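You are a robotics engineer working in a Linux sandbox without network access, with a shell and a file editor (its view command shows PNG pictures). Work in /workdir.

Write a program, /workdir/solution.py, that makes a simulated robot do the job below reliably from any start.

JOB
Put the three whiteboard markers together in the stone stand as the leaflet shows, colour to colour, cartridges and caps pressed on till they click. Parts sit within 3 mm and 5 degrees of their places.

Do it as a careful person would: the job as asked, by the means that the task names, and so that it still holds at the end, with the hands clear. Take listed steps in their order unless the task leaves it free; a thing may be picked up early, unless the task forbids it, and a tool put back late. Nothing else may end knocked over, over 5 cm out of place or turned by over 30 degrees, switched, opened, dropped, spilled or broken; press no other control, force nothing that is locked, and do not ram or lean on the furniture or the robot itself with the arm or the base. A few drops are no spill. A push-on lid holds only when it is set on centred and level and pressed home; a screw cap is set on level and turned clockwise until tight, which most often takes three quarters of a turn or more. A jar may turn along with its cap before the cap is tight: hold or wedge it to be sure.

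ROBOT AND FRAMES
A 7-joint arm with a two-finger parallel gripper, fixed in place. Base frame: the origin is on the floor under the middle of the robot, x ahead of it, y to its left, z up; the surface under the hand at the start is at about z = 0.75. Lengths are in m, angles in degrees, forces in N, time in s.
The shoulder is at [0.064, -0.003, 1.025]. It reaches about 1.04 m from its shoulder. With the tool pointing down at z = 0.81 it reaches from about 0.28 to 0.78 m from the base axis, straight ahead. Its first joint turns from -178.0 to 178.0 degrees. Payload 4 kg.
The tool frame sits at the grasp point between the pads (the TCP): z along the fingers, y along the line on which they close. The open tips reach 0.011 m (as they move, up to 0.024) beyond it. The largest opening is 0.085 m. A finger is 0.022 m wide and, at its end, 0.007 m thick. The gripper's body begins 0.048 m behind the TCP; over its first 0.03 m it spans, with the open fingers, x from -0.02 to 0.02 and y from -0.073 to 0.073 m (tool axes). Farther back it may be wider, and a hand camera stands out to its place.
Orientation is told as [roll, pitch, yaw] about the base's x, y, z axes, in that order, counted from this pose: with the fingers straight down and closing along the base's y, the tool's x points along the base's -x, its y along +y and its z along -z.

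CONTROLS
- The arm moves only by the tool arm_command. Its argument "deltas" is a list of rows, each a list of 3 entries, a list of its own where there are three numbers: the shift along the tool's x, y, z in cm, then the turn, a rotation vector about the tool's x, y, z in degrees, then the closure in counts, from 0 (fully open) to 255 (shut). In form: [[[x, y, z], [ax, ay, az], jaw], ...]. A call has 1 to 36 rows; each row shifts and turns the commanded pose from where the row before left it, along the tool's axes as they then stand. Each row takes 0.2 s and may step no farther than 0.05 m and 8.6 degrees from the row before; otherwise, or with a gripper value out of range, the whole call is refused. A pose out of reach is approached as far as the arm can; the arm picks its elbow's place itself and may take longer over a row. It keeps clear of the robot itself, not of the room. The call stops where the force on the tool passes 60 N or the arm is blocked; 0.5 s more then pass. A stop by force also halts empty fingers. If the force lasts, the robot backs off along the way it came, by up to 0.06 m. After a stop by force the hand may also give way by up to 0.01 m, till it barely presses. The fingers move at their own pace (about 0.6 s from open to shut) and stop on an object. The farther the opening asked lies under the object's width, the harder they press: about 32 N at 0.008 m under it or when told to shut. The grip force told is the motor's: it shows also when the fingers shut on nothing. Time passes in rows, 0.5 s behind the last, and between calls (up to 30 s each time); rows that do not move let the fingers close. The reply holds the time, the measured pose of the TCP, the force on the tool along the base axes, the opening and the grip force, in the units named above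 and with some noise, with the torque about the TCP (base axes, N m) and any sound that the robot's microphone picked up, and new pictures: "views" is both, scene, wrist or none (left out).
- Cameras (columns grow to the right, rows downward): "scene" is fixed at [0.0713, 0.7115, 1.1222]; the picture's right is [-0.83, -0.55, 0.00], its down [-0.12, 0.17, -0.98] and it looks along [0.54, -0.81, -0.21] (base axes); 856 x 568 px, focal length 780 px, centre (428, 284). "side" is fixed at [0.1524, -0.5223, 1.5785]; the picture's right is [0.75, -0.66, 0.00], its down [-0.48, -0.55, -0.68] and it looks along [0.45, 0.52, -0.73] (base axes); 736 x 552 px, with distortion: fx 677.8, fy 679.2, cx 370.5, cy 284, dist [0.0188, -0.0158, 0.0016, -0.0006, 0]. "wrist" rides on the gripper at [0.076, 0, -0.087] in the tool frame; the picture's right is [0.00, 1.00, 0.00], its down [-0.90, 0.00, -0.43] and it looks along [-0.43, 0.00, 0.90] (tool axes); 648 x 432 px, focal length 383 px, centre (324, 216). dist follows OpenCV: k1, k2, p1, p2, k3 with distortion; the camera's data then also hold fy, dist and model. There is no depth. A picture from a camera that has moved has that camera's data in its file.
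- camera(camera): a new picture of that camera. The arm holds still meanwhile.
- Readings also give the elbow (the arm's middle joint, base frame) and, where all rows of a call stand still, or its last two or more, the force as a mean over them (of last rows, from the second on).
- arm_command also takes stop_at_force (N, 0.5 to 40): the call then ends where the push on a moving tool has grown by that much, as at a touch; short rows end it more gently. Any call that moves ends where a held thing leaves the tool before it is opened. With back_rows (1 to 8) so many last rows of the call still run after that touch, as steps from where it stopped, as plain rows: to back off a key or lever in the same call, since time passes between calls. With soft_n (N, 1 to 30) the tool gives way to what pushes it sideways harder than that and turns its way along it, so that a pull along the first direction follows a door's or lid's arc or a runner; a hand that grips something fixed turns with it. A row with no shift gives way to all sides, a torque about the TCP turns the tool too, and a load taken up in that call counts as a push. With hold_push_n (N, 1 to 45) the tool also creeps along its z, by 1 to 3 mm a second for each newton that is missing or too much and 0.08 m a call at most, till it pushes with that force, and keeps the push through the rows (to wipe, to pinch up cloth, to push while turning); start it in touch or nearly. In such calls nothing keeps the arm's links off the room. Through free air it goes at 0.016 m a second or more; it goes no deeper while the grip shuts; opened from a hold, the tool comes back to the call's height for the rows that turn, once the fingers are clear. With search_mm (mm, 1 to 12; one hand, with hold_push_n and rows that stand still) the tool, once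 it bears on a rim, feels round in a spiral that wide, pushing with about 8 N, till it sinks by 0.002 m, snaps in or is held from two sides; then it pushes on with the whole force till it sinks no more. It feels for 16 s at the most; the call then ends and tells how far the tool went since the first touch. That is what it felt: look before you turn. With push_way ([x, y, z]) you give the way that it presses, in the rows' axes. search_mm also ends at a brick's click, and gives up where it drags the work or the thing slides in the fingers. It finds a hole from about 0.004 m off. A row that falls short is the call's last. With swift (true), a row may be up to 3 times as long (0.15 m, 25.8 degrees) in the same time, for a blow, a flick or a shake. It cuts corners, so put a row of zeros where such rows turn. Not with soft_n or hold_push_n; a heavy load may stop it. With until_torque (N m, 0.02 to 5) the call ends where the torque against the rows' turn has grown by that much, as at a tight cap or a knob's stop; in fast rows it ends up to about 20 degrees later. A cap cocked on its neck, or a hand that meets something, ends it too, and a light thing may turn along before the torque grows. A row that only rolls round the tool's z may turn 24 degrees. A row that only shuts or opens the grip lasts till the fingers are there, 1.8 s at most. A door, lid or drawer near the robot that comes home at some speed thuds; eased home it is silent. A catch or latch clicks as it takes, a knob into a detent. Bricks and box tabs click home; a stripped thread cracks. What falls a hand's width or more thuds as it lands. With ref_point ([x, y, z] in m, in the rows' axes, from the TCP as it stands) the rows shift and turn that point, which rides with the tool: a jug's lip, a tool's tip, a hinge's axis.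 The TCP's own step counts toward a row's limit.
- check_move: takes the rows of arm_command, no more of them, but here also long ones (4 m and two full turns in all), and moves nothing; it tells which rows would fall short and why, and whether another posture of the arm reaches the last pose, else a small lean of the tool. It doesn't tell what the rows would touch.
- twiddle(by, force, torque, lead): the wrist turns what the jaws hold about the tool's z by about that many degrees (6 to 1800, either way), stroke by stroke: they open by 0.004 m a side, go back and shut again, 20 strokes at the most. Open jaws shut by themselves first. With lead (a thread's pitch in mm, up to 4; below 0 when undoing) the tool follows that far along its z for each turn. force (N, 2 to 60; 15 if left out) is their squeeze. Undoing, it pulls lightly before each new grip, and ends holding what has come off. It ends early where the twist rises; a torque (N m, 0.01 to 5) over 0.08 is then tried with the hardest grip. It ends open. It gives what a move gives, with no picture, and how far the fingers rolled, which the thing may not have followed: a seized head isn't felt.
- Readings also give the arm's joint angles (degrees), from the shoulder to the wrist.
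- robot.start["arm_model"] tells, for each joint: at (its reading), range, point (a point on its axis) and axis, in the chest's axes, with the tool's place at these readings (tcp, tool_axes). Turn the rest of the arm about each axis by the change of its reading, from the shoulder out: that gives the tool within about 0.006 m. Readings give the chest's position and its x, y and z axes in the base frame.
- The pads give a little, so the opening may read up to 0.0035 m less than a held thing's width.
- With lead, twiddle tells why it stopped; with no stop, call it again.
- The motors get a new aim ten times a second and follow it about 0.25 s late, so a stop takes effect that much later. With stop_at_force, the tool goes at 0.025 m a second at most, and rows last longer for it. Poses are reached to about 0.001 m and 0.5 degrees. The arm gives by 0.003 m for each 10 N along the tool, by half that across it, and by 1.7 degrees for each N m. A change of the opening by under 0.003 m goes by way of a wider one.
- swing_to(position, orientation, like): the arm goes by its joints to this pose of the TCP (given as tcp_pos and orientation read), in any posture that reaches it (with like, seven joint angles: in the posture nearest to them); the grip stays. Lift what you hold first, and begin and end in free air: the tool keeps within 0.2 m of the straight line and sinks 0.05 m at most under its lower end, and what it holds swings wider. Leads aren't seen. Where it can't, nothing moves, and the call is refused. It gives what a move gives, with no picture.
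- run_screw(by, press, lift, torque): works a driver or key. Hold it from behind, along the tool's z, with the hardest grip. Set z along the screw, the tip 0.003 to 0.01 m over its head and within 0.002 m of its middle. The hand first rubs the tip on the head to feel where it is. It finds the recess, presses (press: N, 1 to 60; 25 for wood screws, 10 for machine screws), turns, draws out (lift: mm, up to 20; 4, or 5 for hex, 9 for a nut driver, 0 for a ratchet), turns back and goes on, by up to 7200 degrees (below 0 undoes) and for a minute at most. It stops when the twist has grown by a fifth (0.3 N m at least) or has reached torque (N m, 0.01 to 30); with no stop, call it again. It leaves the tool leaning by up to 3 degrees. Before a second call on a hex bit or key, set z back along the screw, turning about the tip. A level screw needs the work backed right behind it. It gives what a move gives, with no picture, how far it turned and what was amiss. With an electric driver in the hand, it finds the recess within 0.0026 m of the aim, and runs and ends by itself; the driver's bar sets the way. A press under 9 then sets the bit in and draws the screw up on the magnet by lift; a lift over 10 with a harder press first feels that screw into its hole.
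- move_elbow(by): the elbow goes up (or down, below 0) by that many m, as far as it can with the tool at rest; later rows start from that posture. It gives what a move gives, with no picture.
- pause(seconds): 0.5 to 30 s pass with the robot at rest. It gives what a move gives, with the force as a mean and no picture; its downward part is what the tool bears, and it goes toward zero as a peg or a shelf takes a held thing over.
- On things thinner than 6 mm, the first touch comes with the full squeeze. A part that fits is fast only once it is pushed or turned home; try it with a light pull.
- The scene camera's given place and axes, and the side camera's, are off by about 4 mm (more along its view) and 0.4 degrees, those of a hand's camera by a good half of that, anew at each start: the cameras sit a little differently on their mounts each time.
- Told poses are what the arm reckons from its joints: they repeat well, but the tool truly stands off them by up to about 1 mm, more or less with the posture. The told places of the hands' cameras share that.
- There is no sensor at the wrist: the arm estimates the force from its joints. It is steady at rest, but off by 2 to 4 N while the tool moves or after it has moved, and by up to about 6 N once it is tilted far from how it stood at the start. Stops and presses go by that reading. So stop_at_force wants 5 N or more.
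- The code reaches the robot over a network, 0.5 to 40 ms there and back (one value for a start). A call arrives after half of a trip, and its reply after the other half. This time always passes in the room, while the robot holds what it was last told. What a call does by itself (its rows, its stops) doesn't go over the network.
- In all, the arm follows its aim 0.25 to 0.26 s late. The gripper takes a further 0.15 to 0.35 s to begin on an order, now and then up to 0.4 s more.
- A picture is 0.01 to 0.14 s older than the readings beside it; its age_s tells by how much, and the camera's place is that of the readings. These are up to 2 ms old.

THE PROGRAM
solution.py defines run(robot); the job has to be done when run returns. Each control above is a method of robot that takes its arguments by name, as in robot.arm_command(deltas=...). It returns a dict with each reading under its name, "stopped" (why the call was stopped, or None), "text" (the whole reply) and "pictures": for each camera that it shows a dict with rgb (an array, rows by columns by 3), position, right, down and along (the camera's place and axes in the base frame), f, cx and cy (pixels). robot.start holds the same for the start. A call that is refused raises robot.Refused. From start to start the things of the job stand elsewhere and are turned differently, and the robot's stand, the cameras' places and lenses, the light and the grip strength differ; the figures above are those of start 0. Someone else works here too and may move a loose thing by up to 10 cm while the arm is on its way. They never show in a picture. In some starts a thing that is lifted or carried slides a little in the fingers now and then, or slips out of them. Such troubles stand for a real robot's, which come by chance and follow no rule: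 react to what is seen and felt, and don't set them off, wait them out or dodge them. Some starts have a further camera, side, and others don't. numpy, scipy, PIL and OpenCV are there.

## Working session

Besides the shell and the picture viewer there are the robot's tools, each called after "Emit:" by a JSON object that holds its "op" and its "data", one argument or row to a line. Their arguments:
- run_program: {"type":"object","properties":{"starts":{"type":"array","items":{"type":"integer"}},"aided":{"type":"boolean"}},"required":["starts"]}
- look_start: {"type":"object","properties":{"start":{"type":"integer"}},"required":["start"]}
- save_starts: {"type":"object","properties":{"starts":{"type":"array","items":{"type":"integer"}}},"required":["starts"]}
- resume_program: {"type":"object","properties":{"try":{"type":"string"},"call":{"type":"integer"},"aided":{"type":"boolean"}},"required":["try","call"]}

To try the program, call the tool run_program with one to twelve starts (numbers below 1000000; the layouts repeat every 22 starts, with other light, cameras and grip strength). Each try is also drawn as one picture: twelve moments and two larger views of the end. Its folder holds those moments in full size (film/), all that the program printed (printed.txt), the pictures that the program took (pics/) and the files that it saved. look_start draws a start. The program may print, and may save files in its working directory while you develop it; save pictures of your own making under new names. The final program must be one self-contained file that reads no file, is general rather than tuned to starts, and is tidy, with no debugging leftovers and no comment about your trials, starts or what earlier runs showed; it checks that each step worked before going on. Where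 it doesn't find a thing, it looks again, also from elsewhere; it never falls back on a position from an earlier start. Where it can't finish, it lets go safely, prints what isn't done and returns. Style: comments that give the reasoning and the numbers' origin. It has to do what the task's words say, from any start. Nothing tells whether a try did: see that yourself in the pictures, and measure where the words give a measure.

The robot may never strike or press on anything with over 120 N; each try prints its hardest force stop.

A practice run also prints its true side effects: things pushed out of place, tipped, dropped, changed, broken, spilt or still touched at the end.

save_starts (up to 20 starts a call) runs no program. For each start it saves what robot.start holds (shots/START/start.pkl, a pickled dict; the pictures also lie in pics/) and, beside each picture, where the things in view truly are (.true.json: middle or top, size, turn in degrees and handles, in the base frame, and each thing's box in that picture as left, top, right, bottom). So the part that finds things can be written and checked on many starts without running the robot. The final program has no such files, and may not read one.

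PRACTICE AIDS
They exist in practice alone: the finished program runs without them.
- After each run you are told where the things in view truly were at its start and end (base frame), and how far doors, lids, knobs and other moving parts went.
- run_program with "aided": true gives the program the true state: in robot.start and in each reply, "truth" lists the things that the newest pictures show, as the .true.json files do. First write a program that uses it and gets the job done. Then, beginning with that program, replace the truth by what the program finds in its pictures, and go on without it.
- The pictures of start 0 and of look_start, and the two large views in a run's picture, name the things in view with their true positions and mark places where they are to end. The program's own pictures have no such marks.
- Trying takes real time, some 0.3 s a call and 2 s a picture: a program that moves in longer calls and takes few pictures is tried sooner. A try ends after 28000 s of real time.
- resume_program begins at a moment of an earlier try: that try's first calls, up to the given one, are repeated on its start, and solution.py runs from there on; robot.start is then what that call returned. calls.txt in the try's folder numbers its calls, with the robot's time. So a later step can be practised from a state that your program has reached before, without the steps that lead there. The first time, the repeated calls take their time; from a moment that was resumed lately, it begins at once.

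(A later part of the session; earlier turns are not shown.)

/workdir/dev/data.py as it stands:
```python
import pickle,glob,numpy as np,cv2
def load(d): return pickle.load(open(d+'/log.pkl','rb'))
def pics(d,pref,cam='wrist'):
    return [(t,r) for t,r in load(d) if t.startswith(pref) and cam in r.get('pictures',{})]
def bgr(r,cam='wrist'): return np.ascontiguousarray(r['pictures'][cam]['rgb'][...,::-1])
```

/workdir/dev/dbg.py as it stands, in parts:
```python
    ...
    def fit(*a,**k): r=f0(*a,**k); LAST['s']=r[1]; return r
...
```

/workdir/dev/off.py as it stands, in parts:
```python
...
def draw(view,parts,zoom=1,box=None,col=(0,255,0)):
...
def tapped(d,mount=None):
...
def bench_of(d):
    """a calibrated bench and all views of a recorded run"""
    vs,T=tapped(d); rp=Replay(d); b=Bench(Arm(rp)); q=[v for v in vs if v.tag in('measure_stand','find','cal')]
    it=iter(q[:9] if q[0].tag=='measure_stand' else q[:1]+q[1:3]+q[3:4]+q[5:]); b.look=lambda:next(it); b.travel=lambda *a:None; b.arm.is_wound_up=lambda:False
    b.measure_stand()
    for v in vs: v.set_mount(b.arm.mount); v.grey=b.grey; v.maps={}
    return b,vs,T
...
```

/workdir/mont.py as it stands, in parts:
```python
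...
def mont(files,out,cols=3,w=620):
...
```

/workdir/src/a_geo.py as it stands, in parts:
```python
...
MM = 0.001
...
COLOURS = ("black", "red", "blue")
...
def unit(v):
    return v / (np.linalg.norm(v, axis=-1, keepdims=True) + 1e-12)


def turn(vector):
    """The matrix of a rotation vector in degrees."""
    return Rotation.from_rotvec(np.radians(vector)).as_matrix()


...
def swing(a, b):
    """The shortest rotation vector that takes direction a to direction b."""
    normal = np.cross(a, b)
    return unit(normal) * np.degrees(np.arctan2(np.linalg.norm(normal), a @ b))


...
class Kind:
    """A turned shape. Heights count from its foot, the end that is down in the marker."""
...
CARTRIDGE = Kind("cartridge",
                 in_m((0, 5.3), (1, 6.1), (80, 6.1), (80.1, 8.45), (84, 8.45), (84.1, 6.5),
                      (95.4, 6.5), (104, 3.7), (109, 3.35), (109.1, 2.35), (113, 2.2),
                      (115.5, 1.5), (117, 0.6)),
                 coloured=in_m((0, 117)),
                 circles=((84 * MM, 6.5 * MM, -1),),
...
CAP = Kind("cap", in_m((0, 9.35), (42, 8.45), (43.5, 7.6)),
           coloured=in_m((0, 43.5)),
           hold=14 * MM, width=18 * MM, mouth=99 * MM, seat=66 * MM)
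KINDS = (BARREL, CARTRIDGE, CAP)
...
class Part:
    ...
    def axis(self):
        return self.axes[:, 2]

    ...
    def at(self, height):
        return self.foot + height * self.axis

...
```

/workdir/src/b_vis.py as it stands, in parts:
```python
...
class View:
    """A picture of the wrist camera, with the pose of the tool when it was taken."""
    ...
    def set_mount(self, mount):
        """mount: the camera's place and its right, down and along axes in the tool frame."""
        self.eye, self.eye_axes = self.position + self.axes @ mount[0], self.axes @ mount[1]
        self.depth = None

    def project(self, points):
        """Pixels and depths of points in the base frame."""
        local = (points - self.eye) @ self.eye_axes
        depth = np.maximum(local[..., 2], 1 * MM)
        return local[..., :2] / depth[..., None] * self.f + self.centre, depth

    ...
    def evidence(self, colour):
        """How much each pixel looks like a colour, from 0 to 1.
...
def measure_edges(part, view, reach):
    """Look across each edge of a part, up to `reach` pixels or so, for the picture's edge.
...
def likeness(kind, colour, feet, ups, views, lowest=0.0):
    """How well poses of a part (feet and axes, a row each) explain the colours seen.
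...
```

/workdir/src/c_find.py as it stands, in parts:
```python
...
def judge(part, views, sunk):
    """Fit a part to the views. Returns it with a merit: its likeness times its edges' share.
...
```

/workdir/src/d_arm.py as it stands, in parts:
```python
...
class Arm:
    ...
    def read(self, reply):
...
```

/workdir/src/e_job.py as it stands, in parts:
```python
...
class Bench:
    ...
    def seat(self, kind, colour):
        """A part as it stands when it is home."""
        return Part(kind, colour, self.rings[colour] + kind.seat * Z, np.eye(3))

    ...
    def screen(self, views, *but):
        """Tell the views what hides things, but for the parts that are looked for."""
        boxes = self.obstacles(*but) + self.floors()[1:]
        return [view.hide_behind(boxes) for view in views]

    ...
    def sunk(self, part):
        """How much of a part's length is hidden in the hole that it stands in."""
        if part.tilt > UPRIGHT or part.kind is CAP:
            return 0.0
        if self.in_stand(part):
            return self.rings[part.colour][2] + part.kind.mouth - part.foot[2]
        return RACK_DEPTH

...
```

View /workdir/pics/t.png

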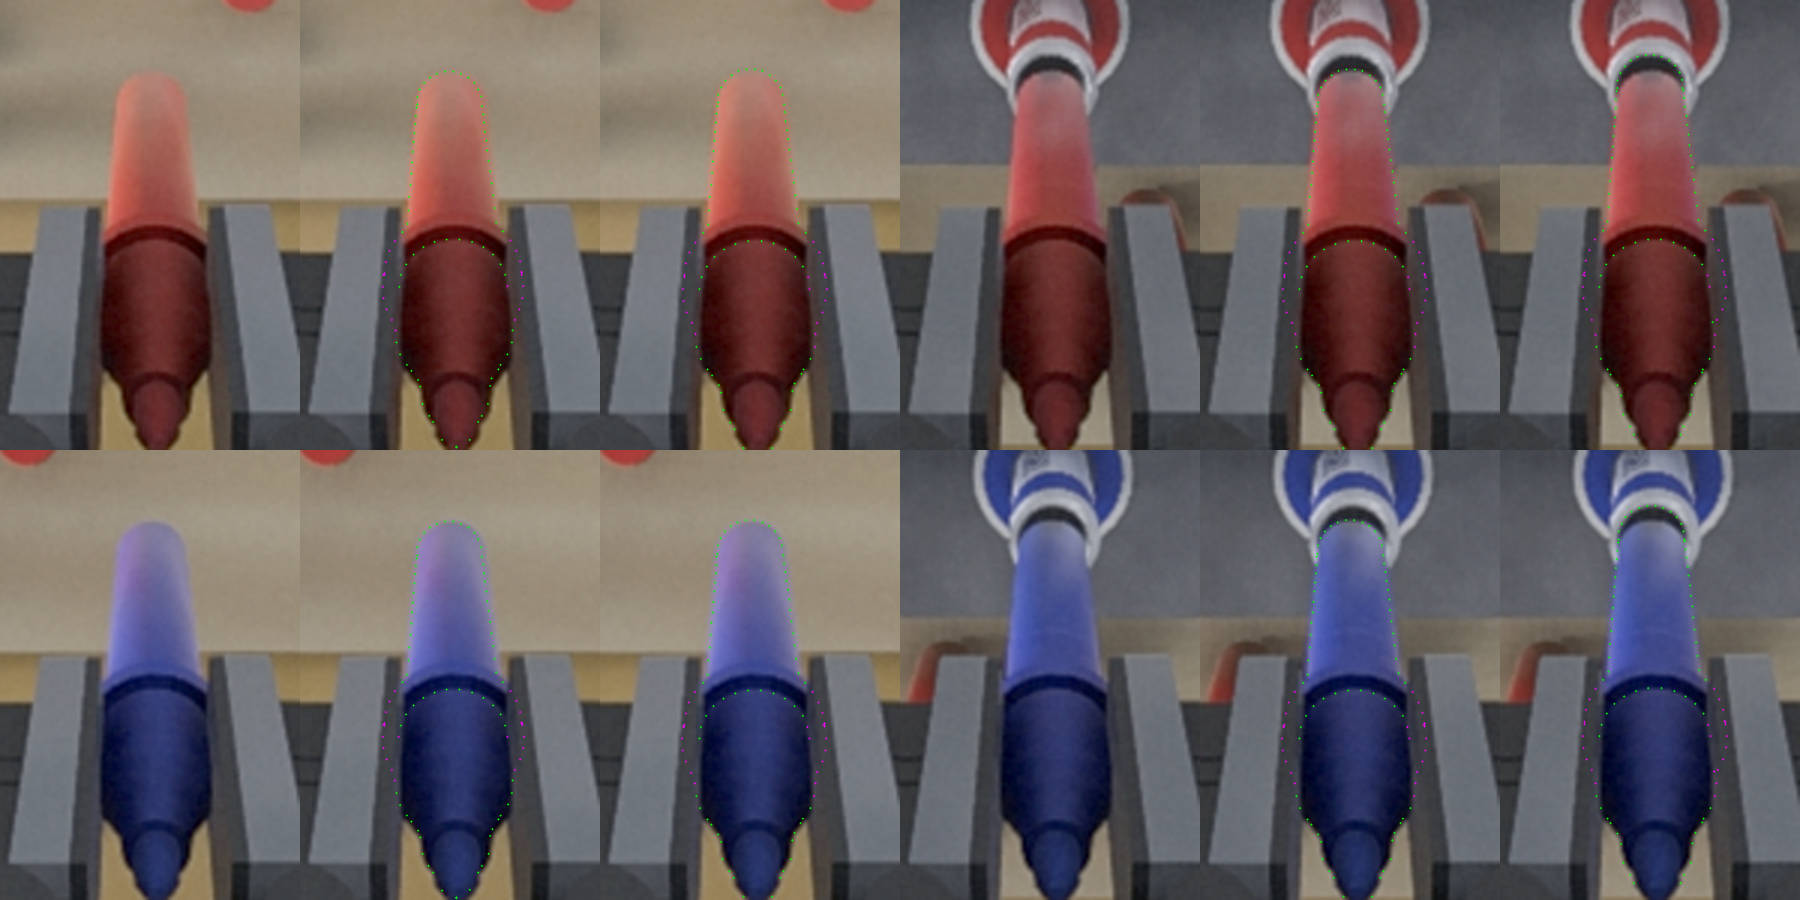

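```bash
cd /workdir; cat > dev/t5.py <<'E'
exec(open('dev/off.py').read())
d=sys.argv[1]
b,vs,T=bench_of(d)
ims=[]
for k in KINDS[:2]:
    for c in COLOURS: b.parts[k,c]=b.seat(k,c)
for k,c,i in ((CAP,'black',335),(CAP,'red',451),(CARTRIDGE,'black',201)):
    views=[v for v in vs if i-5<v.i<=i]
    p=b.seat(k,c); b.screen(views,p.key,(CARTRIDGE,c))
    q,m=judge(p,views,b.sunk(p)); print(c,(q.foot-p.foot)*1000,m,fit(q,views,(1,1,1,1,1))[1],likeness(*q.key,q.foot[None],q.axis[None],views,b.sunk(p)))
    for v in views:
        box=(v.project(q.at(k.length-.02))[0],130,100)
        ims.append(draw(v,[q],4,box)); rgb=v.rgb; v.rgb=np.dstack([v.evidence(c)*255]*3); ims.append(draw(v,[q],4,box)); v.rgb=rgb
mont(ims,'pics/t.png',4,420)
E
python3 dev/t5.py runs/014_start2; grep -n -i 'reach' runs/014_start2/calls.txt | head; sed -n '405,416p' runs/014_start2/calls.txt | cut -c1-200
```

```text
black [0.24 0.09 0.07] 0.1876271343050955 0.7000882306690651 [0.27]
red [0.13 0.19 0.03] 0.5158519319524727 0.5961145608174846 [0.87]
black [-0.92  1.15 -0.42] 0.28677084324485486 0.7141747058297355 [0.42]
405 549.2 s arm_command
406 551.6 s arm_command
407 552.3 s arm_command
408 557.4 s arm_command
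409 558.1 s arm_command
410 560.6 s arm_command
411 563.1 s arm_command
412 566.1 s arm_command
413 567.5 s arm_command
414 570.1 s arm_command
415 574.3 s arm_command
416 575.0 s arm_command
```

View /workdir/pics/t.png

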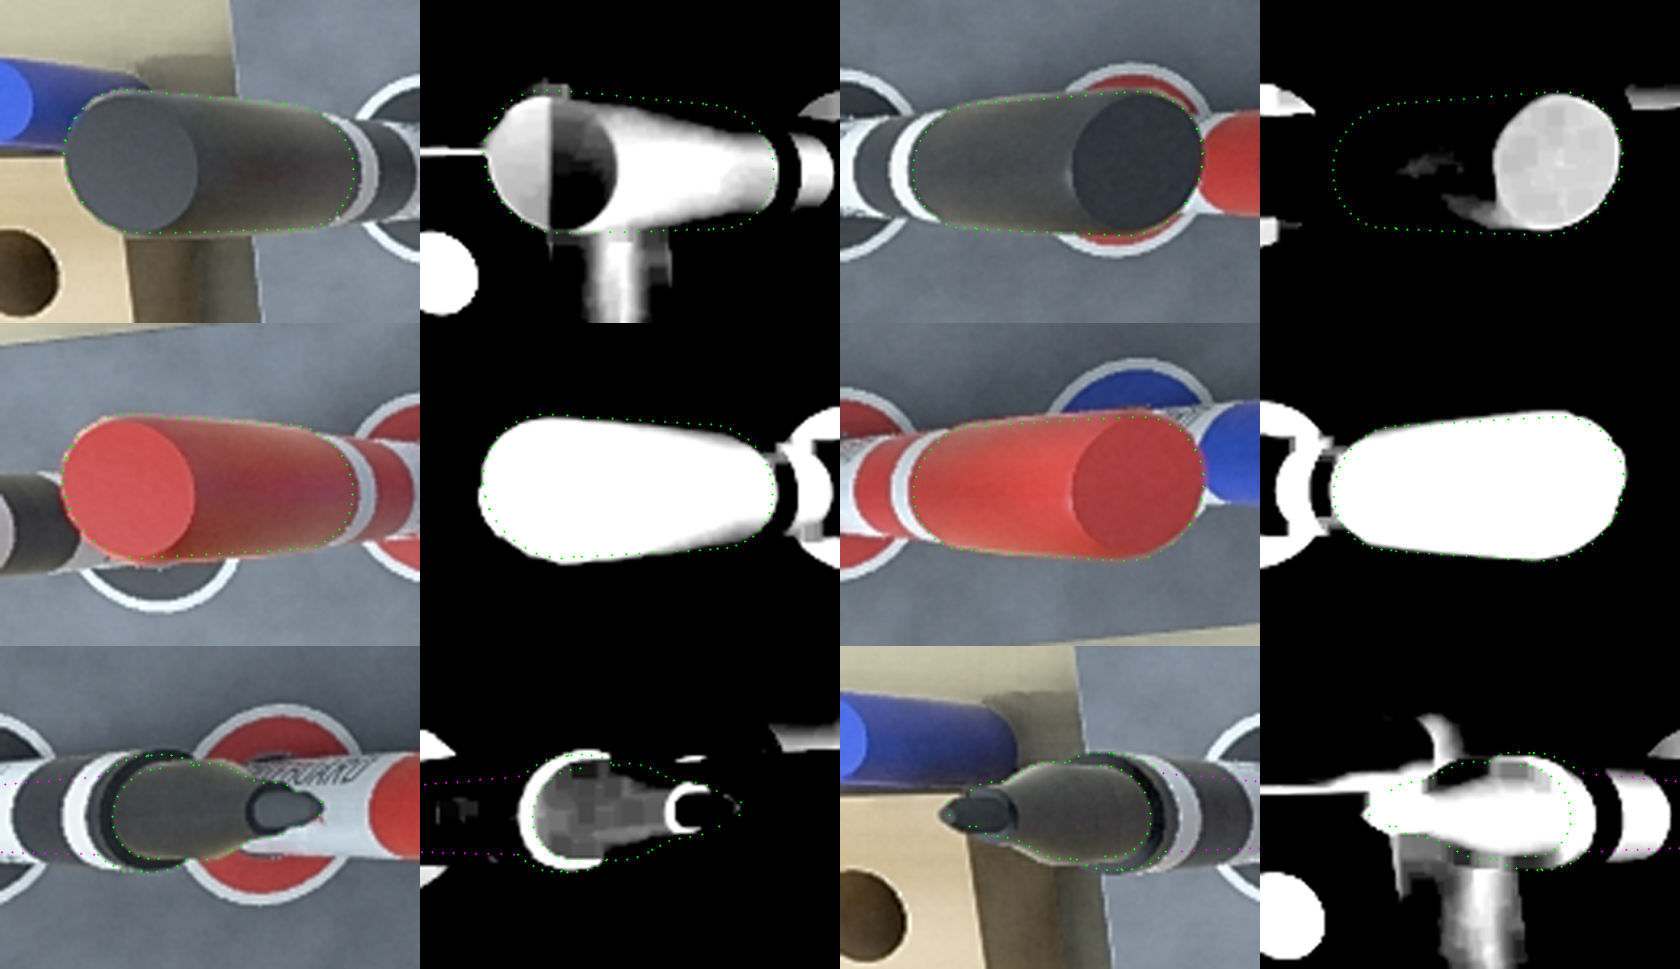

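```bash
cd /workdir; cat > dev/t6.py <<'E'
exec(open('dev/off.py').read())
d=sys.argv[1]
b,vs,T=bench_of(d)
L=pickle.load(open(d+'/log.pkl','rb'))
for i in range(407,414):
    r=L[i][1]; print(i,L[i][0],r['tcp_pos'],r['orientation'],r['joint angles'],[l for l in r['text'].splitlines() if 'reach' in l])
for st,c,i in ((0,'black',74),(0,'red',104),(0,'blue',141),(1,'black',201),(1,'red',234),(1,'blue',299),(2,'black',335),(2,'red',451),(2,'blue',487)):
    views=[v for v in vs if i-5<v.i<=i]
    for j in (st,st+1):
      if j<3:
        b.parts={(k,c):b.seat(k,c) for k in KINDS[:j]}
        k=KINDS[j]; p=b.seat(k,c); b.screen(views,(CARTRIDGE,c))
        q,share=fit(p,views,(4,4,4,1,1),(b.sunk(p)+k.length)/2,4*MM); print(c,k.name,'TRUE' if j==st else 'absent',(q.middle-p.middle)*1000,'%.2f'%share)
E
python3 dev/t6.py runs/014_start2
```

```text
407 inspect [0.707, 0.0144, 0.9445] [-0.1, 15.2, -168.6] [2.9, 40.0, 6.3, 69.3, -8.9, 56.3, 16.8] []
408 inspect [0.573, -0.6206, 0.9362] [0.4, 44.3, 143.1] [-57.3, 49.1, -4.1, 68.3, -26.2, 22.2, 39.4] []
409 inspect [0.5721, -0.6209, 0.936] [0.5, 44.4, 143.1] [-57.2, 49.0, -4.1, 68.5, -26.2, 21.9, 39.4] []
410 inspect [0.6487, -0.5108, 0.9584] [0.3, 15.4, 142.8] [-41.1, 70.4, 11.4, 2.4, -12.0, 91.9, 4.3] ['out of reach, approached as far as the arm can: row 6 (row 6: joint 4 at its end (1 is at the shoulder); short by 0.027 m and 6.0 degrees)']
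411  [0.6484, -0.5107, 0.9588] [0.3, 15.4, 142.8] [-41.1, 70.4, 11.3, 2.3, -12.0, 92.0, 4.3] []
412 inspect [0.5712, -0.6204, 0.9398] [-0.1, 44.3, 142.7] [-55.0, 48.5, 1.0, 68.4, -34.5, 23.9, 45.0] []
413 inspect [0.5712, -0.6204, 0.9397] [-0.1, 44.3, 142.7] [-55.0, 48.5, 1.0, 68.4, -34.5, 24.0, 45.0] []
black barrel TRUE [-0.03  0.05 -0.56] 0.53
black cartridge absent [-0.42 -3.14 -3.07] 0.30
red barrel TRUE [ 0.21 -0.32 -0.17] 0.60
red cartridge absent [-0.01 -1.98 -0.86] 0.27
blue barrel TRUE [-0.69 -0.2  -0.69] 0.68
blue cartridge absent [-0.41  3.34 -9.25] 0.40
black cartridge TRUE [-0.04  0.4  -0.43] 0.68
black cap absent [ 0.45 -0.71 -2.32] 0.36
red cartridge TRUE [-0.9   0.44 -0.53] 0.67
red cap absent [-0.44  1.25 -0.67] 0.33
blue cartridge TRUE [-0.25  0.52 -0.85] 0.68
blue cap absent [-1.29  0.83 -2.75] 0.27
black cap TRUE [0.28 0.05 0.07] 0.69
red cap TRUE [0.08 0.18 0.03] 0.59
blue cap TRUE [-0.05  0.14  0.09] 0.68
```

View /workdir/runs/014_start0/film.png

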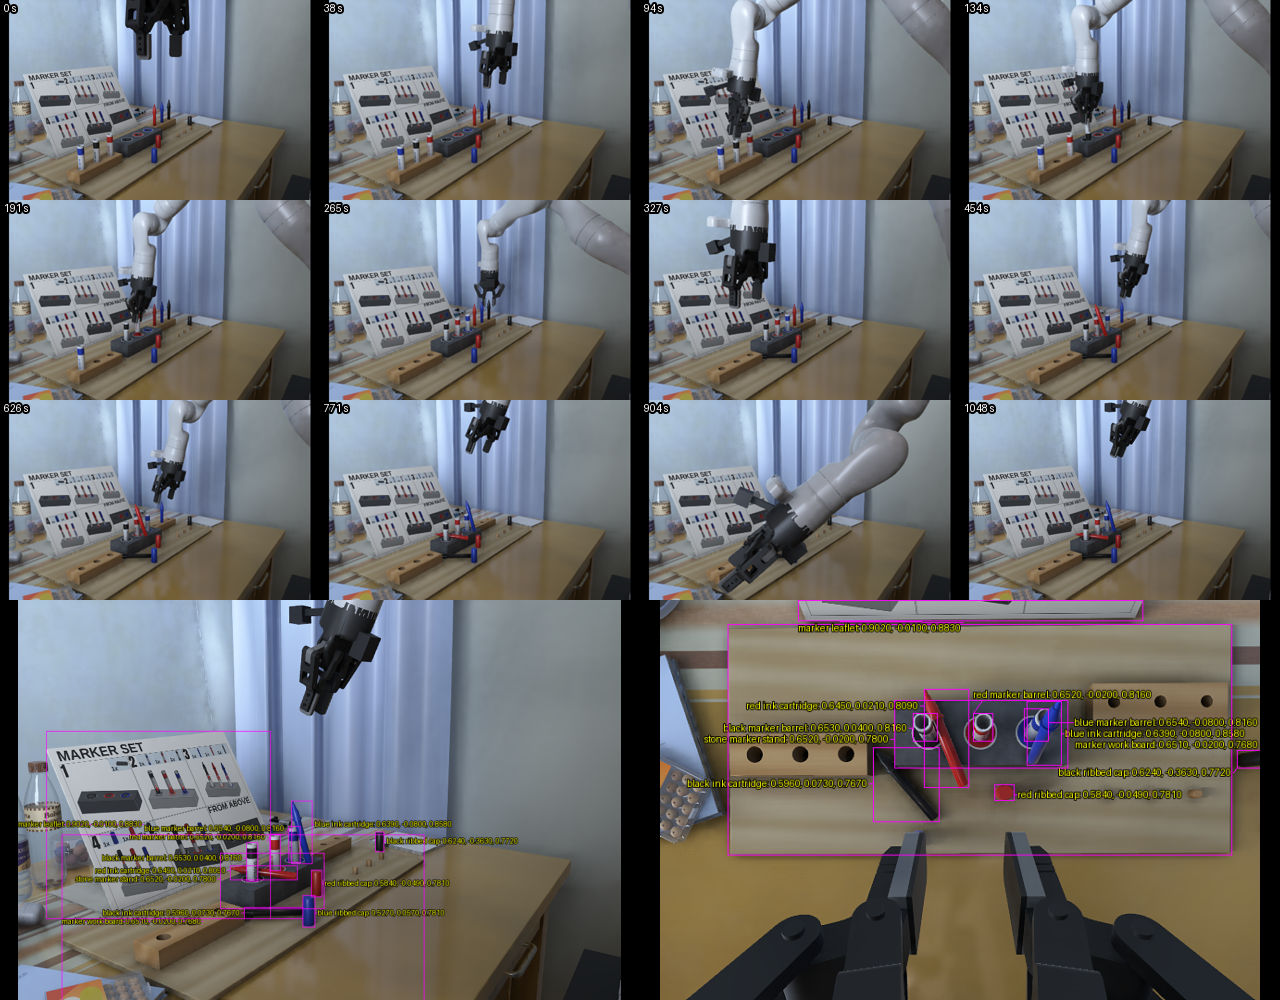

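```bash
cd /workdir; cat > dev/t7.py <<'E'
exec(open('dev/off.py').read())
K={k.name:k for k in KINDS}; S=[]
for d in ['runs/013_start0','runs/014_start0','runs/014_start2']:
    vs,T=tapped(d)
    L=pickle.load(open(d+'/log.pkl','rb'))
    last=-99
    for v in vs:
        if 'held' in v.rep and v.tag=='sight_mouth':
            v.set_mount(v.rep['mount']); n,c,f0,a0,f1,a1=v.rep['held']; v.truth=None; v.rep=None
            S.append((d,v,n,c,f0,a0))
pickle.dump([(d,dict(rgb=np.uint8(v.rgb),f=v.f,cx=v.centre[0]+.5,cy=v.centre[1]+.5),v.position,v.axes,v.gap,(v.axes.T@(v.eye-v.position),v.axes.T@v.eye_axes),n,c,f0,a0) for d,v,n,c,f0,a0 in S],open('dev/held.pkl','wb'))
ims=[]
for d,v,n,c,f0,a0 in S:
    if n=='cartridge' and c!='black' and len(ims)<2 or n=='cartridge' and c=='red' and '2' in d[-1]:
        p=Part(K[n],c,f0,a0); v.rgb=255*(v.rgb/255)**0.7; ims.append(draw(v,[p],8,(v.project(p.at(0.092))[0],75,105)))
mont(ims,'pics/t.png',3,600)
print([(s[2],s[3]) for s in S])
E
python3 dev/t7.py
```

```text
[('barrel', 'black'), ('barrel', 'red'), ('cartridge', 'black'), ('cartridge', 'red'), ('barrel', 'black'), ('barrel', 'red'), ('barrel', 'blue'), ('cartridge', 'black'), ('cartridge', 'red'), ('cartridge', 'blue'), ('barrel', 'black'), ('barrel', 'red'), ('barrel', 'blue'), ('cartridge', 'black'), ('cartridge', 'red'), ('cartridge', 'blue'), ('cap', 'black'), ('cap', 'red'), ('cap', 'blue')]
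```

View /workdir/pics/t.png

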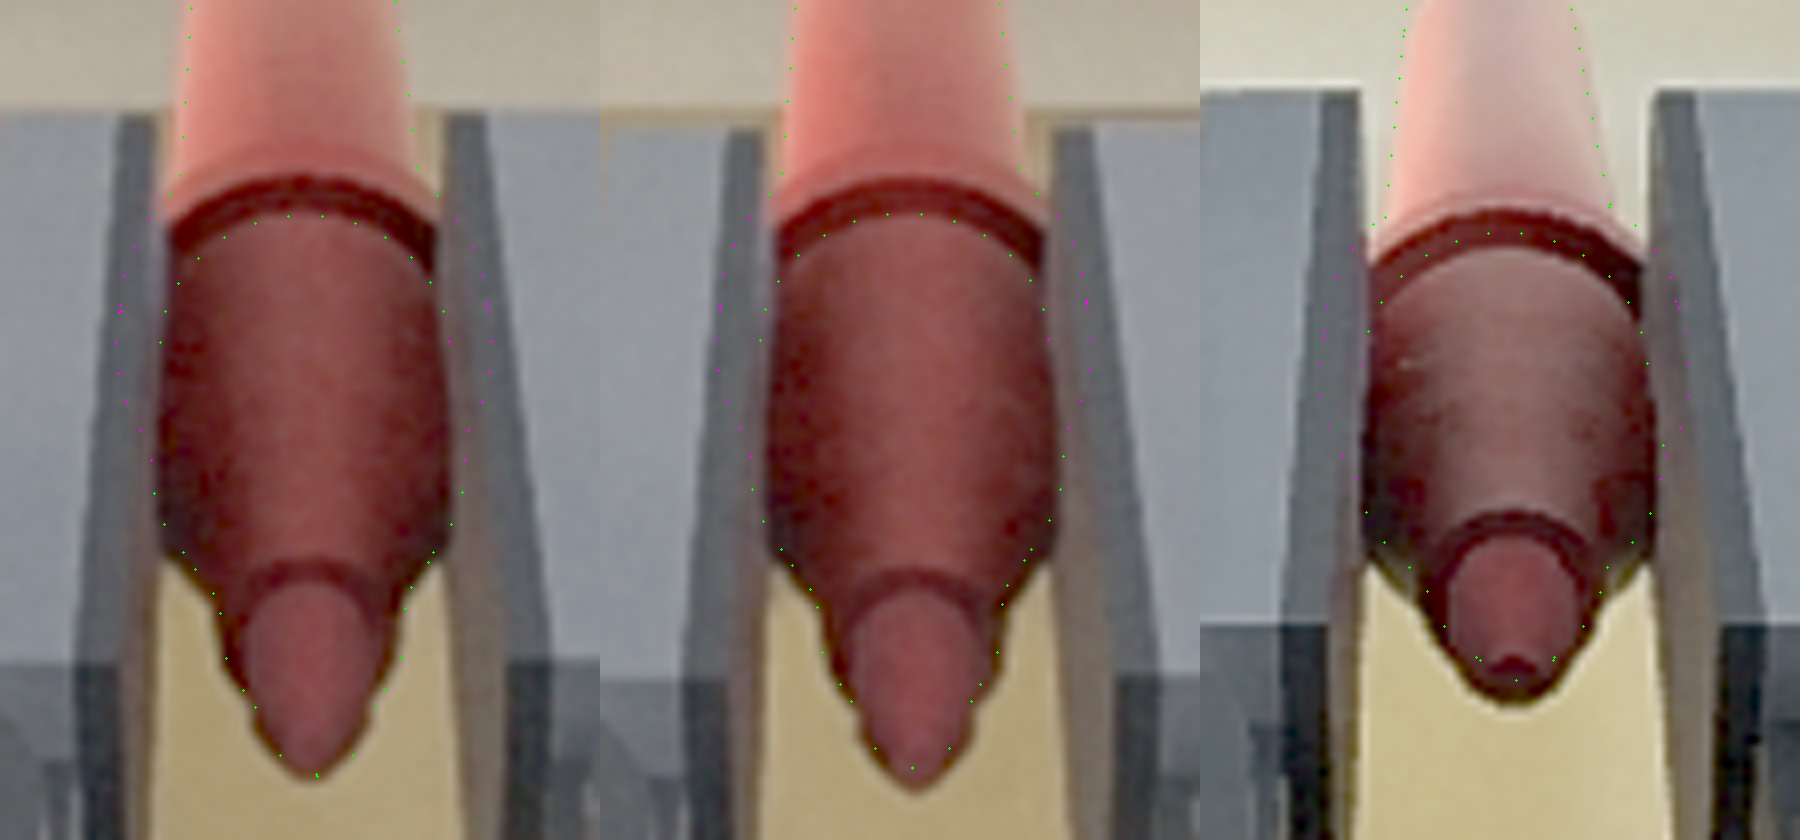

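```bash
cd /workdir; cat > dev/shape.py <<'E'
exec(open('dev/off.py').read())
H=pickle.load(open('dev/held.pkl','rb'))
def mk(name,prof,circ,old): return Kind(name,prof,old.coloured,tuple((prof[i,0],prof[i,1],s) for i,s in circ),old.hold,old.width,old.mouth,old.seat)
def refine(old,prof,circ,sig):
    prof=np.array(prof,float)*MM; p0=prof.copy(); n=len(prof); sig=np.array(sig,float)*MM
    D=[(View(p,P,R,g,m),c,f,a) for d,p,P,R,g,m,nm,c,f,a in H if nm==old.name]
    st=np.zeros((len(D),5)); ps=np.array([.4*MM,.5*MM,.6*MM,.005,.005])
    for it in range(8):
        k=mk(old.name,prof,circ,old); A=[];b=[]
        for j,(v,c,f,a) in enumerate(D):
            piv=f+old.hold*a[:,2]; ax=turn(np.degrees(a[:,:2]@st[j,3:]))@a
            p=Part(k,c,piv+a@st[j,:3]-old.hold*ax[:,2],ax)
            win=3 if it<3 else 1.5
            P,ac,fo,w=measure_edges(p,v,win); loc=(P-p.foot)@p.axes; h=loc[:,2]; r=np.hypot(loc[:,0],loc[:,1]); out=unit(loc*[1,1,0])@p.axes.T
            for q in range(len(P)):
                dd=np.hypot(prof[:,0]-h[q],prof[:,1]-r[q]); wt=np.zeros(n)
                if dd.min()<1e-6: wt[dd.argmin()]=1
                else:
                    i=np.searchsorted(prof[:,0],h[q])-1; t=(h[q]-prof[i,0])/(prof[i+1,0]-prof[i,0]); wt[i],wt[i+1]=1-t,t
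                row=np.zeros(2*n+5*len(D)); row[:2*n:2]=wt*(ac[q]@p.axis); row[1:2*n:2]=wt*(ac[q]@out[q])
                row[2*n+5*j:2*n+5*j+5]=np.r_[ac[q]@a,np.cross(P[q]-piv,ac[q])@a[:,:2]]
                ww=np.sqrt(w[q]/(1+(fo[q]/(0.6*win))**2)); A.append(row*ww); b.append(fo[q]*ww)
        s=np.r_[sig.ravel(),np.tile(ps,len(D))]; cur=np.r_[(prof-p0).ravel(),st.ravel()]
        A=np.array(A)*s; x=np.linalg.solve(A.T@A+np.eye(len(s)),A.T@np.array(b)-cur/s)*s
        prof=prof+x[:2*n].reshape(-1,2); st=st+x[2*n:].reshape(-1,5)
        for i in range(1,n): prof[i,0]=max(prof[i,0],prof[i-1,0]+0.05*MM)
        print(it,np.sqrt(np.mean(np.square(b))))
    print((prof*1000).round(2).tolist()); print(st*[1000,1000,1000,57,57])
    return mk(old.name,prof,circ,old),D
def test(k,D,spread=(1,0.4,3,0.4,2)):
    for v,c,f,a in D:
        p=Part(k,c,f,a); q,sh=fit(p,[v],spread,k.hold+0.01,1.5*MM); print(c,'%.2f'%sh,(q.foot-p.foot)@a*1000,swing(p.axis,q.axis)@a)
if __name__=='__main__':
    prof=[(0,5.3),(1,6.1),(80,6.1),(80.1,8.45),(84,8.45),(84.1,6.5),(95.4,6.5),(99.7,5.3),(104,3.7),(109,3.35),(109.1,2.35),(113,2.2),(115.5,1.5),(117,0.6)]
    sig=[(.01,.3),(.3,.3),(.01,.3)]+[(.4,.4)]*11
    k,D=refine(CARTRIDGE,prof,[(4,1),(5,-1),(9,1),(10,-1)],sig); test(CARTRIDGE,D); print(); test(k,D)
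    ims=[]
    for v,c,f,a in D[1::3]:
        q=fit(Part(k,c,f,a),[v],(1,0.4,3,0.4,2),0.095,1.5*MM)[0]; v.rgb=255*(v.rgb/255)**0.7; ims.append(draw(v,[q],6,(v.project(q.at(0.08))[0],80,150)))
    k,D=refine(CAP,[(0,9.35),(21,8.9),(42,8.45),(43.5,7.6)],[(3,0)],[(.3,.3)]*4); test(CAP,D); print(); test(k,D)
    for v,c,f,a in D[:]:
        q=fit(Part(k,c,f,a),[v],(1,0.4,3,0.4,2),0.024,1.5*MM)[0]; v.rgb=255*(v.rgb/255)**0.7; ims.append(draw(v,[q],3,(v.project(q.at(0.03))[0],160,300)))
    mont(ims,'pics/t.png',6,320)
E
python3 dev/shape.py
```

```text
0 0.8218241045612124
1 0.5196772788838472
2 0.4789951554686627
3 0.3112710801862876
4 0.3064021754693826
5 0.2926936956206745
6 0.30093422602528713
7 0.29894599015090323
[[0.0, 5.3], [1.13, 6.33], [80.0, 6.47], [80.11, 8.23], [84.2, 8.77], [84.25, 6.89], [95.64, 6.66], [99.6, 5.6], [104.14, 3.97], [108.95, 3.45], [109.14, 2.33], [113.16, 2.29], [115.48, 1.62], [117.14, 0.81]]
[[ 0.19 -0.21  0.13 -0.14  0.03]
 [ 0.23 -0.2  -0.05 -0.   -0.3 ]
 [ 0.42  0.17  0.25 -0.43 -0.08]
 [ 0.3   0.18  0.39  0.02  0.14]
 [ 0.18  0.18  0.3   0.08  0.11]
 [ 0.14  0.05  0.41 -0.17  0.  ]
 [ 0.92  0.03  0.59  0.28 -0.29]
 [ 0.01 -0.05  0.23 -0.57 -0.21]]
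black 0.69 [-0.68 -0.66  2.42] [-0.24 -0.18  0.  ]
red 0.72 [-0.04 -0.31  2.01] [-0.04 -0.51  0.  ]
black 0.65 [-0.35 -0.63  2.83] [-0.49 -0.35 -0.  ]
red 0.75 [-1.11  0.24  2.59] [0.05 0.16 0.  ]
blue 0.76 [-0.99  0.15  2.63] [ 0.03 -0.    0.  ]
black 0.81 [-0.34 -0.24  3.24] [-0.18 -0.09  0.  ]
red 0.82 [0.81 0.44 4.26] [ 0.3  -0.76 -0.  ]
blue 0.76 [-0.42 -0.88  4.07] [-0.53 -0.58  0.  ]

black 0.77 [ 0.13 -0.45  0.1 ] [-0.16  0.04  0.  ]
red 0.83 [ 1.18 -0.23  0.37] [-0.02 -0.72 -0.  ]
black 0.73 [ 0.57 -0.51  0.36] [-0.45 -0.14  0.  ]
red 0.84 [-0.08  0.25  0.35] [0.04 0.25 0.  ]
blue 0.88 [-0.1   0.31  0.44] [0.1  0.13 0.  ]
black 0.92 [ 0.11 -0.24  1.18] [-0.18 -0.08 -0.  ]
red 0.91 [1.67 0.49 1.57] [ 0.32 -0.66  0.  ]
blue 0.90 [ 0.32 -0.98  1.22] [-0.61 -0.4  -0.  ]
0 0.9318272403479828
1 0.6025746422723381
2 0.6141965199565974
3 0.3945106965743551
4 0.3725775430707191
5 0.3650510834080542
6 0.36603927202374625
7 0.36440643852602544
[[0.04, 9.55], [21.01, 9.1], [41.79, 8.71], [43.54, 7.93]]
[[ 0.   -0.03 -0.3   0.11 -0.31]
 [ 0.39 -0.07 -0.52 -0.1  -0.12]
 [-0.12  0.07  0.34  0.05  0.29]]
black 0.89 [-0.7   0.02  1.88] [ 0.18 -0.9   0.  ]
red 0.88 [ 1.1  -0.06  0.41] [-0.01 -0.58 -0.  ]
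blue 0.93 [-0.78  0.08  2.39] [ 0.11  0.32 -0.  ]

black 0.87 [ 0.2   0.01 -0.35] [ 0.16 -0.47  0.  ]
red 0.92 [ 0.39 -0.11 -0.78] [-0.12 -0.36 -0.  ]
blue 0.82 [-0.33  0.07  0.17] [0.01 0.6  0.  ]
```

View /workdir/pics/t.png

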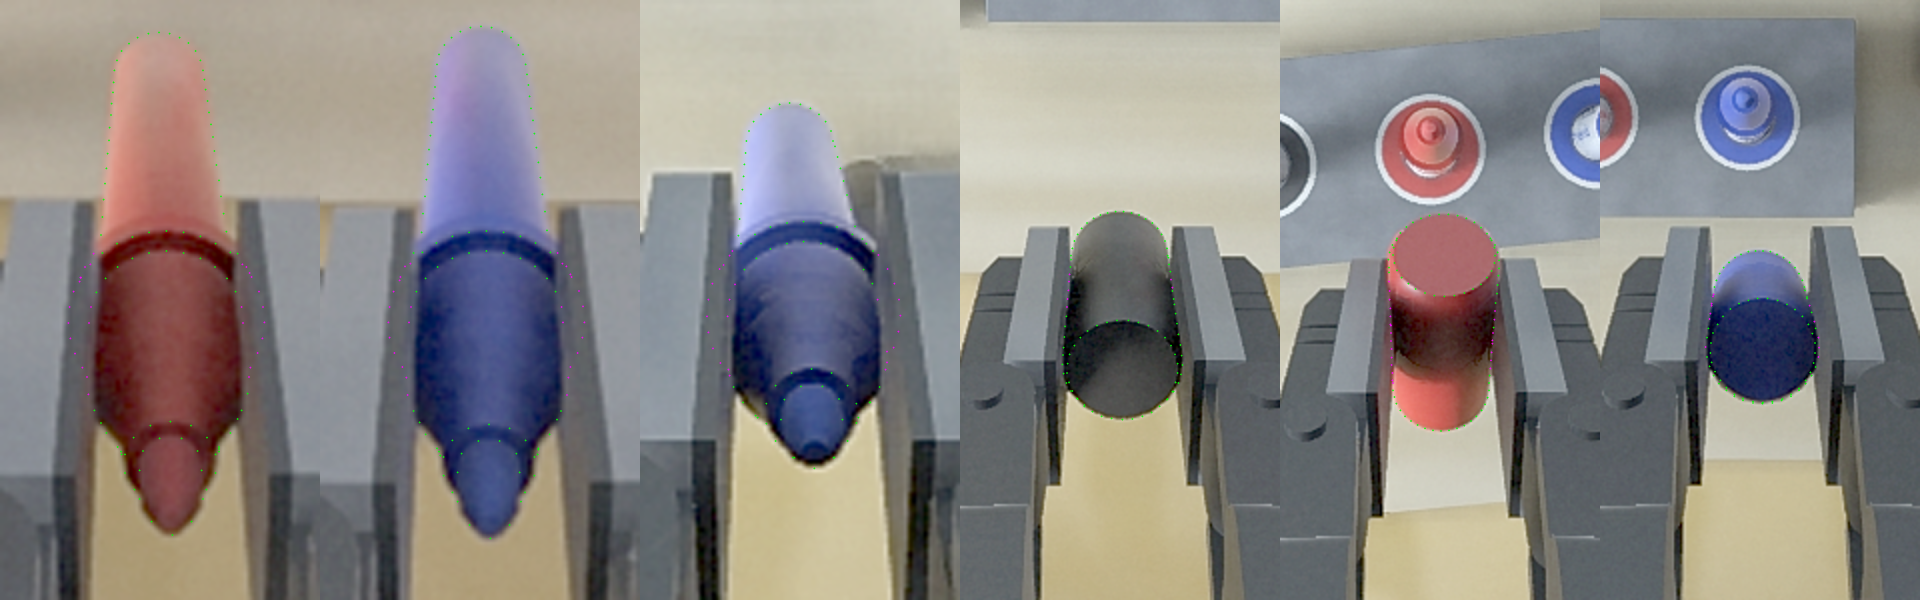

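```bash
cd /workdir; python3 - <<'E'
import pickle,glob,numpy as np
for i in range(22):
    s=pickle.load(open(f'shots/{i}/start.pkl','rb'))
    print(i,s['tcp_pos'],s['orientation'],np.round(s['joint angles']).astype(int).tolist(),{c:(round(p['f']),p['rgb'].shape[:2],p.get('model')) for c,p in s['pictures'].items()})
print({k:v for k,v in s['pictures']['wrist'].items() if k!='rgb'})
s=pickle.load(open(f'shots/0/start.pkl','rb'));print({k:v for k,v in s['pictures']['side'].items() if k!='rgb'})
E
free -m; df -h /workdir | tail -1; du -sh runs
```

```text
0 [0.3238, 0.3272, 1.1081] [0.1, 0.0, 0.1] [52, 14, 2, 78, -1, 87, 130] {'scene': (780, (568, 856), None), 'wrist': (383, (432, 648), None), 'side': (678, (552, 736), 'radial')}
1 [0.4232, 0.1786, 1.1124] [0.0, 0.0, 0.0] [-2, 16, -38, 79, 10, 88, 144] {'scene': (780, (568, 856), None), 'wrist': (383, (432, 648), None), 'side': (750, (552, 736), 'radial')}
2 [0.3305, -0.3029, 1.0697] [0.0, 0.0, 0.0] [-48, 13, 0, 87, 0, 80, -132] {'scene': (780, (568, 856), None), 'wrist': (383, (432, 648), None), 'side': (750, (552, 736), 'radial')}
3 [0.4864, 0.2413, 1.0284] [0.0, 0.1, -0.1] [14, 28, -25, 76, 12, 79, 141] {'scene': (780, (568, 856), None), 'wrist': (383, (432, 648), None), 'side': (750, (552, 736), 'radial')}
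4 [0.4298, -0.2503, 1.0591] [0.0, 0.0, 0.0] [-17, 20, 25, 82, -8, 81, -138] {'scene': (780, (568, 856), None), 'wrist': (383, (432, 648), None), 'side': (750, (552, 736), 'radial')}
5 [0.4755, 0.2639, 1.0392] [0.0, 0.0, -0.1] [20, 27, -20, 74, 9, 80, 140] {'scene': (780, (568, 856), None), 'wrist': (383, (432, 648), None), 'side': (607, (552, 736), 'radial')}
6 [0.4789, -0.2581, 1.0604] [-0.1, -0.1, 0.1] [-12, 27, 34, 72, -15, 85, -136] {'scene': (780, (568, 856), None), 'wrist': (383, (432, 648), None), 'side': (750, (552, 736), 'radial')}
7 [0.4427, 0.1239, 1.0256] [0.0, 0.0, 0.0] [-24, 25, -62, 92, 23, 76, 139] {'scene': (780, (568, 856), None), 'wrist': (383, (432, 648), None), 'side': (661, (552, 736), 'radial')}
8 [0.4399, 0.3262, 1.0517] [0.0, 0.0, 0.0] [36, 27, -8, 70, 4, 83, 137] {'scene': (734, (568, 856), None), 'wrist': (383, (432, 648), None), 'side': (750, (552, 736), 'radial')}
9 [0.5433, 0.0052, 1.0152] [0.0, 0.0, 0.0] [-29, 34, -52, 78, 27, 80, 157] {'scene': (780, (568, 856), None), 'wrist': (383, (432, 648), None), 'side': (574, (552, 736), 'radial')}
10 [0.4323, -0.3285, 1.0611] [0.0, 0.0, 0.0] [-32, 26, 16, 70, -7, 84, -133] {'scene': (774, (568, 856), None), 'wrist': (383, (432, 648), None), 'side': (750, (552, 736), 'radial')}
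11 [0.4476, 0.09, 1.0551] [0.0, -0.1, 0.0] [-30, 23, -62, 89, 20, 80, 146] {'scene': (780, (568, 856), None), 'wrist': (383, (432, 648), None), 'side': (708, (552, 736), 'radial')}
12 [0.3765, 0.2707, 1.1036] [0.0, 0.0, -0.1] [35, 14, -7, 79, 2, 86, 138] {'scene': (780, (568, 856), None), 'wrist': (383, (432, 648), None), 'side': (649, (552, 736), 'radial')}
13 [0.4549, -0.0664, 1.0509] [0.0, -0.1, -0.1] [118, -47, 78, 92, 46, 97, 142] {'scene': (780, (568, 856), None), 'wrist': (383, (432, 648), None), 'side': (688, (552, 736), 'radial')}
14 [0.2943, -0.3534, 1.0352] [-0.1, 0.0, 0.0] [-56, 17, 1, 89, 0, 75, -123] {'scene': (780, (568, 856), None), 'wrist': (383, (432, 648), None), 'side': (587, (552, 736), 'radial')}
15 [0.4286, 0.1155, 1.1029] [0.2, 0.0, -0.5] [-24, 17, -55, 84, 14, 87, 148] {'scene': (751, (568, 856), None), 'wrist': (383, (432, 648), None), 'side': (750, (552, 736), 'radial')}
16 [0.3496, 0.2989, 1.1007] [0.0, 0.0, -0.1] [46, 14, 1, 80, 0, 86, 134] {'scene': (780, (568, 856), None), 'wrist': (383, (432, 648), None), 'side': (627, (552, 736), 'radial')}
17 [0.4423, -0.1262, 1.0481] [0.0, 0.0, 0.0] [5, 14, 31, 92, -7, 76, -154] {'scene': (780, (568, 856), None), 'wrist': (383, (432, 648), None), 'side': (698, (552, 736), 'radial')}
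18 [0.4601, -0.0115, 1.041] [0.0, -0.1, -0.1] [127, -51, 75, 94, 49, 99, 130] {'scene': (780, (568, 856), None), 'wrist': (383, (432, 648), None), 'side': (679, (552, 736), 'radial')}
19 [0.5151, 0.026, 1.0482] [0.0, 0.0, 0.0] [-34, 34, -66, 79, 31, 86, 150] {'scene': (780, (568, 856), None), 'wrist': (383, (432, 648), None), 'side': (750, (552, 736), 'radial')}
20 [0.2167, 0.3072, 1.1063] [0.0, 0.0, 0.0] [63, 4, 0, 91, 0, 85, 117] {'scene': (780, (568, 856), None), 'wrist': (383, (432, 648), None), 'side': (750, (552, 736), 'radial')}
21 [0.5426, 0.0292, 1.0135] [0.0, 0.0, 0.0] [-26, 34, -53, 79, 27, 80, 154] {'scene': (780, (568, 856), None), 'wrist': (383, (432, 648), None), 'side': (750, (552, 736), 'radial')}
{'position': array([0.466 , 0.0292, 1.1005]), 'right': array([-7.0e-04,  1.0e+00,  1.8e-03]), 'down': array([ 9.028e-01, -2.000e-04,  4.302e-01]), 'along': array([ 0.4302,  0.0019, -0.9028]), 'f': 383.3, 'cx': 324.0, 'cy': 216.0, 'age_s': 0.09}
{'position': array([ 0.1524, -0.5223,  1.5785]), 'right': array([ 0.753, -0.658,  0.   ]), 'down': array([-0.4801, -0.5494, -0.6839]), 'along': array([ 0.45  ,  0.515 , -0.7296]), 'f': 677.8, 'cx': 370.5, 'cy': 284.0, 'fy': 679.2, 'dist': array([ 0.0188, -0.0158,  0.0016, -0.0006,  0.    ]), 'model': 'radial', 'age_s': 0.079}
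               total        used        free      shared  buff/cache   available
Mem:            3984         355        3450          13         404        3629
Swap:              0           0           0
/dev/vda        252G  3.2G   78G   4% /
1.7G	runs
```

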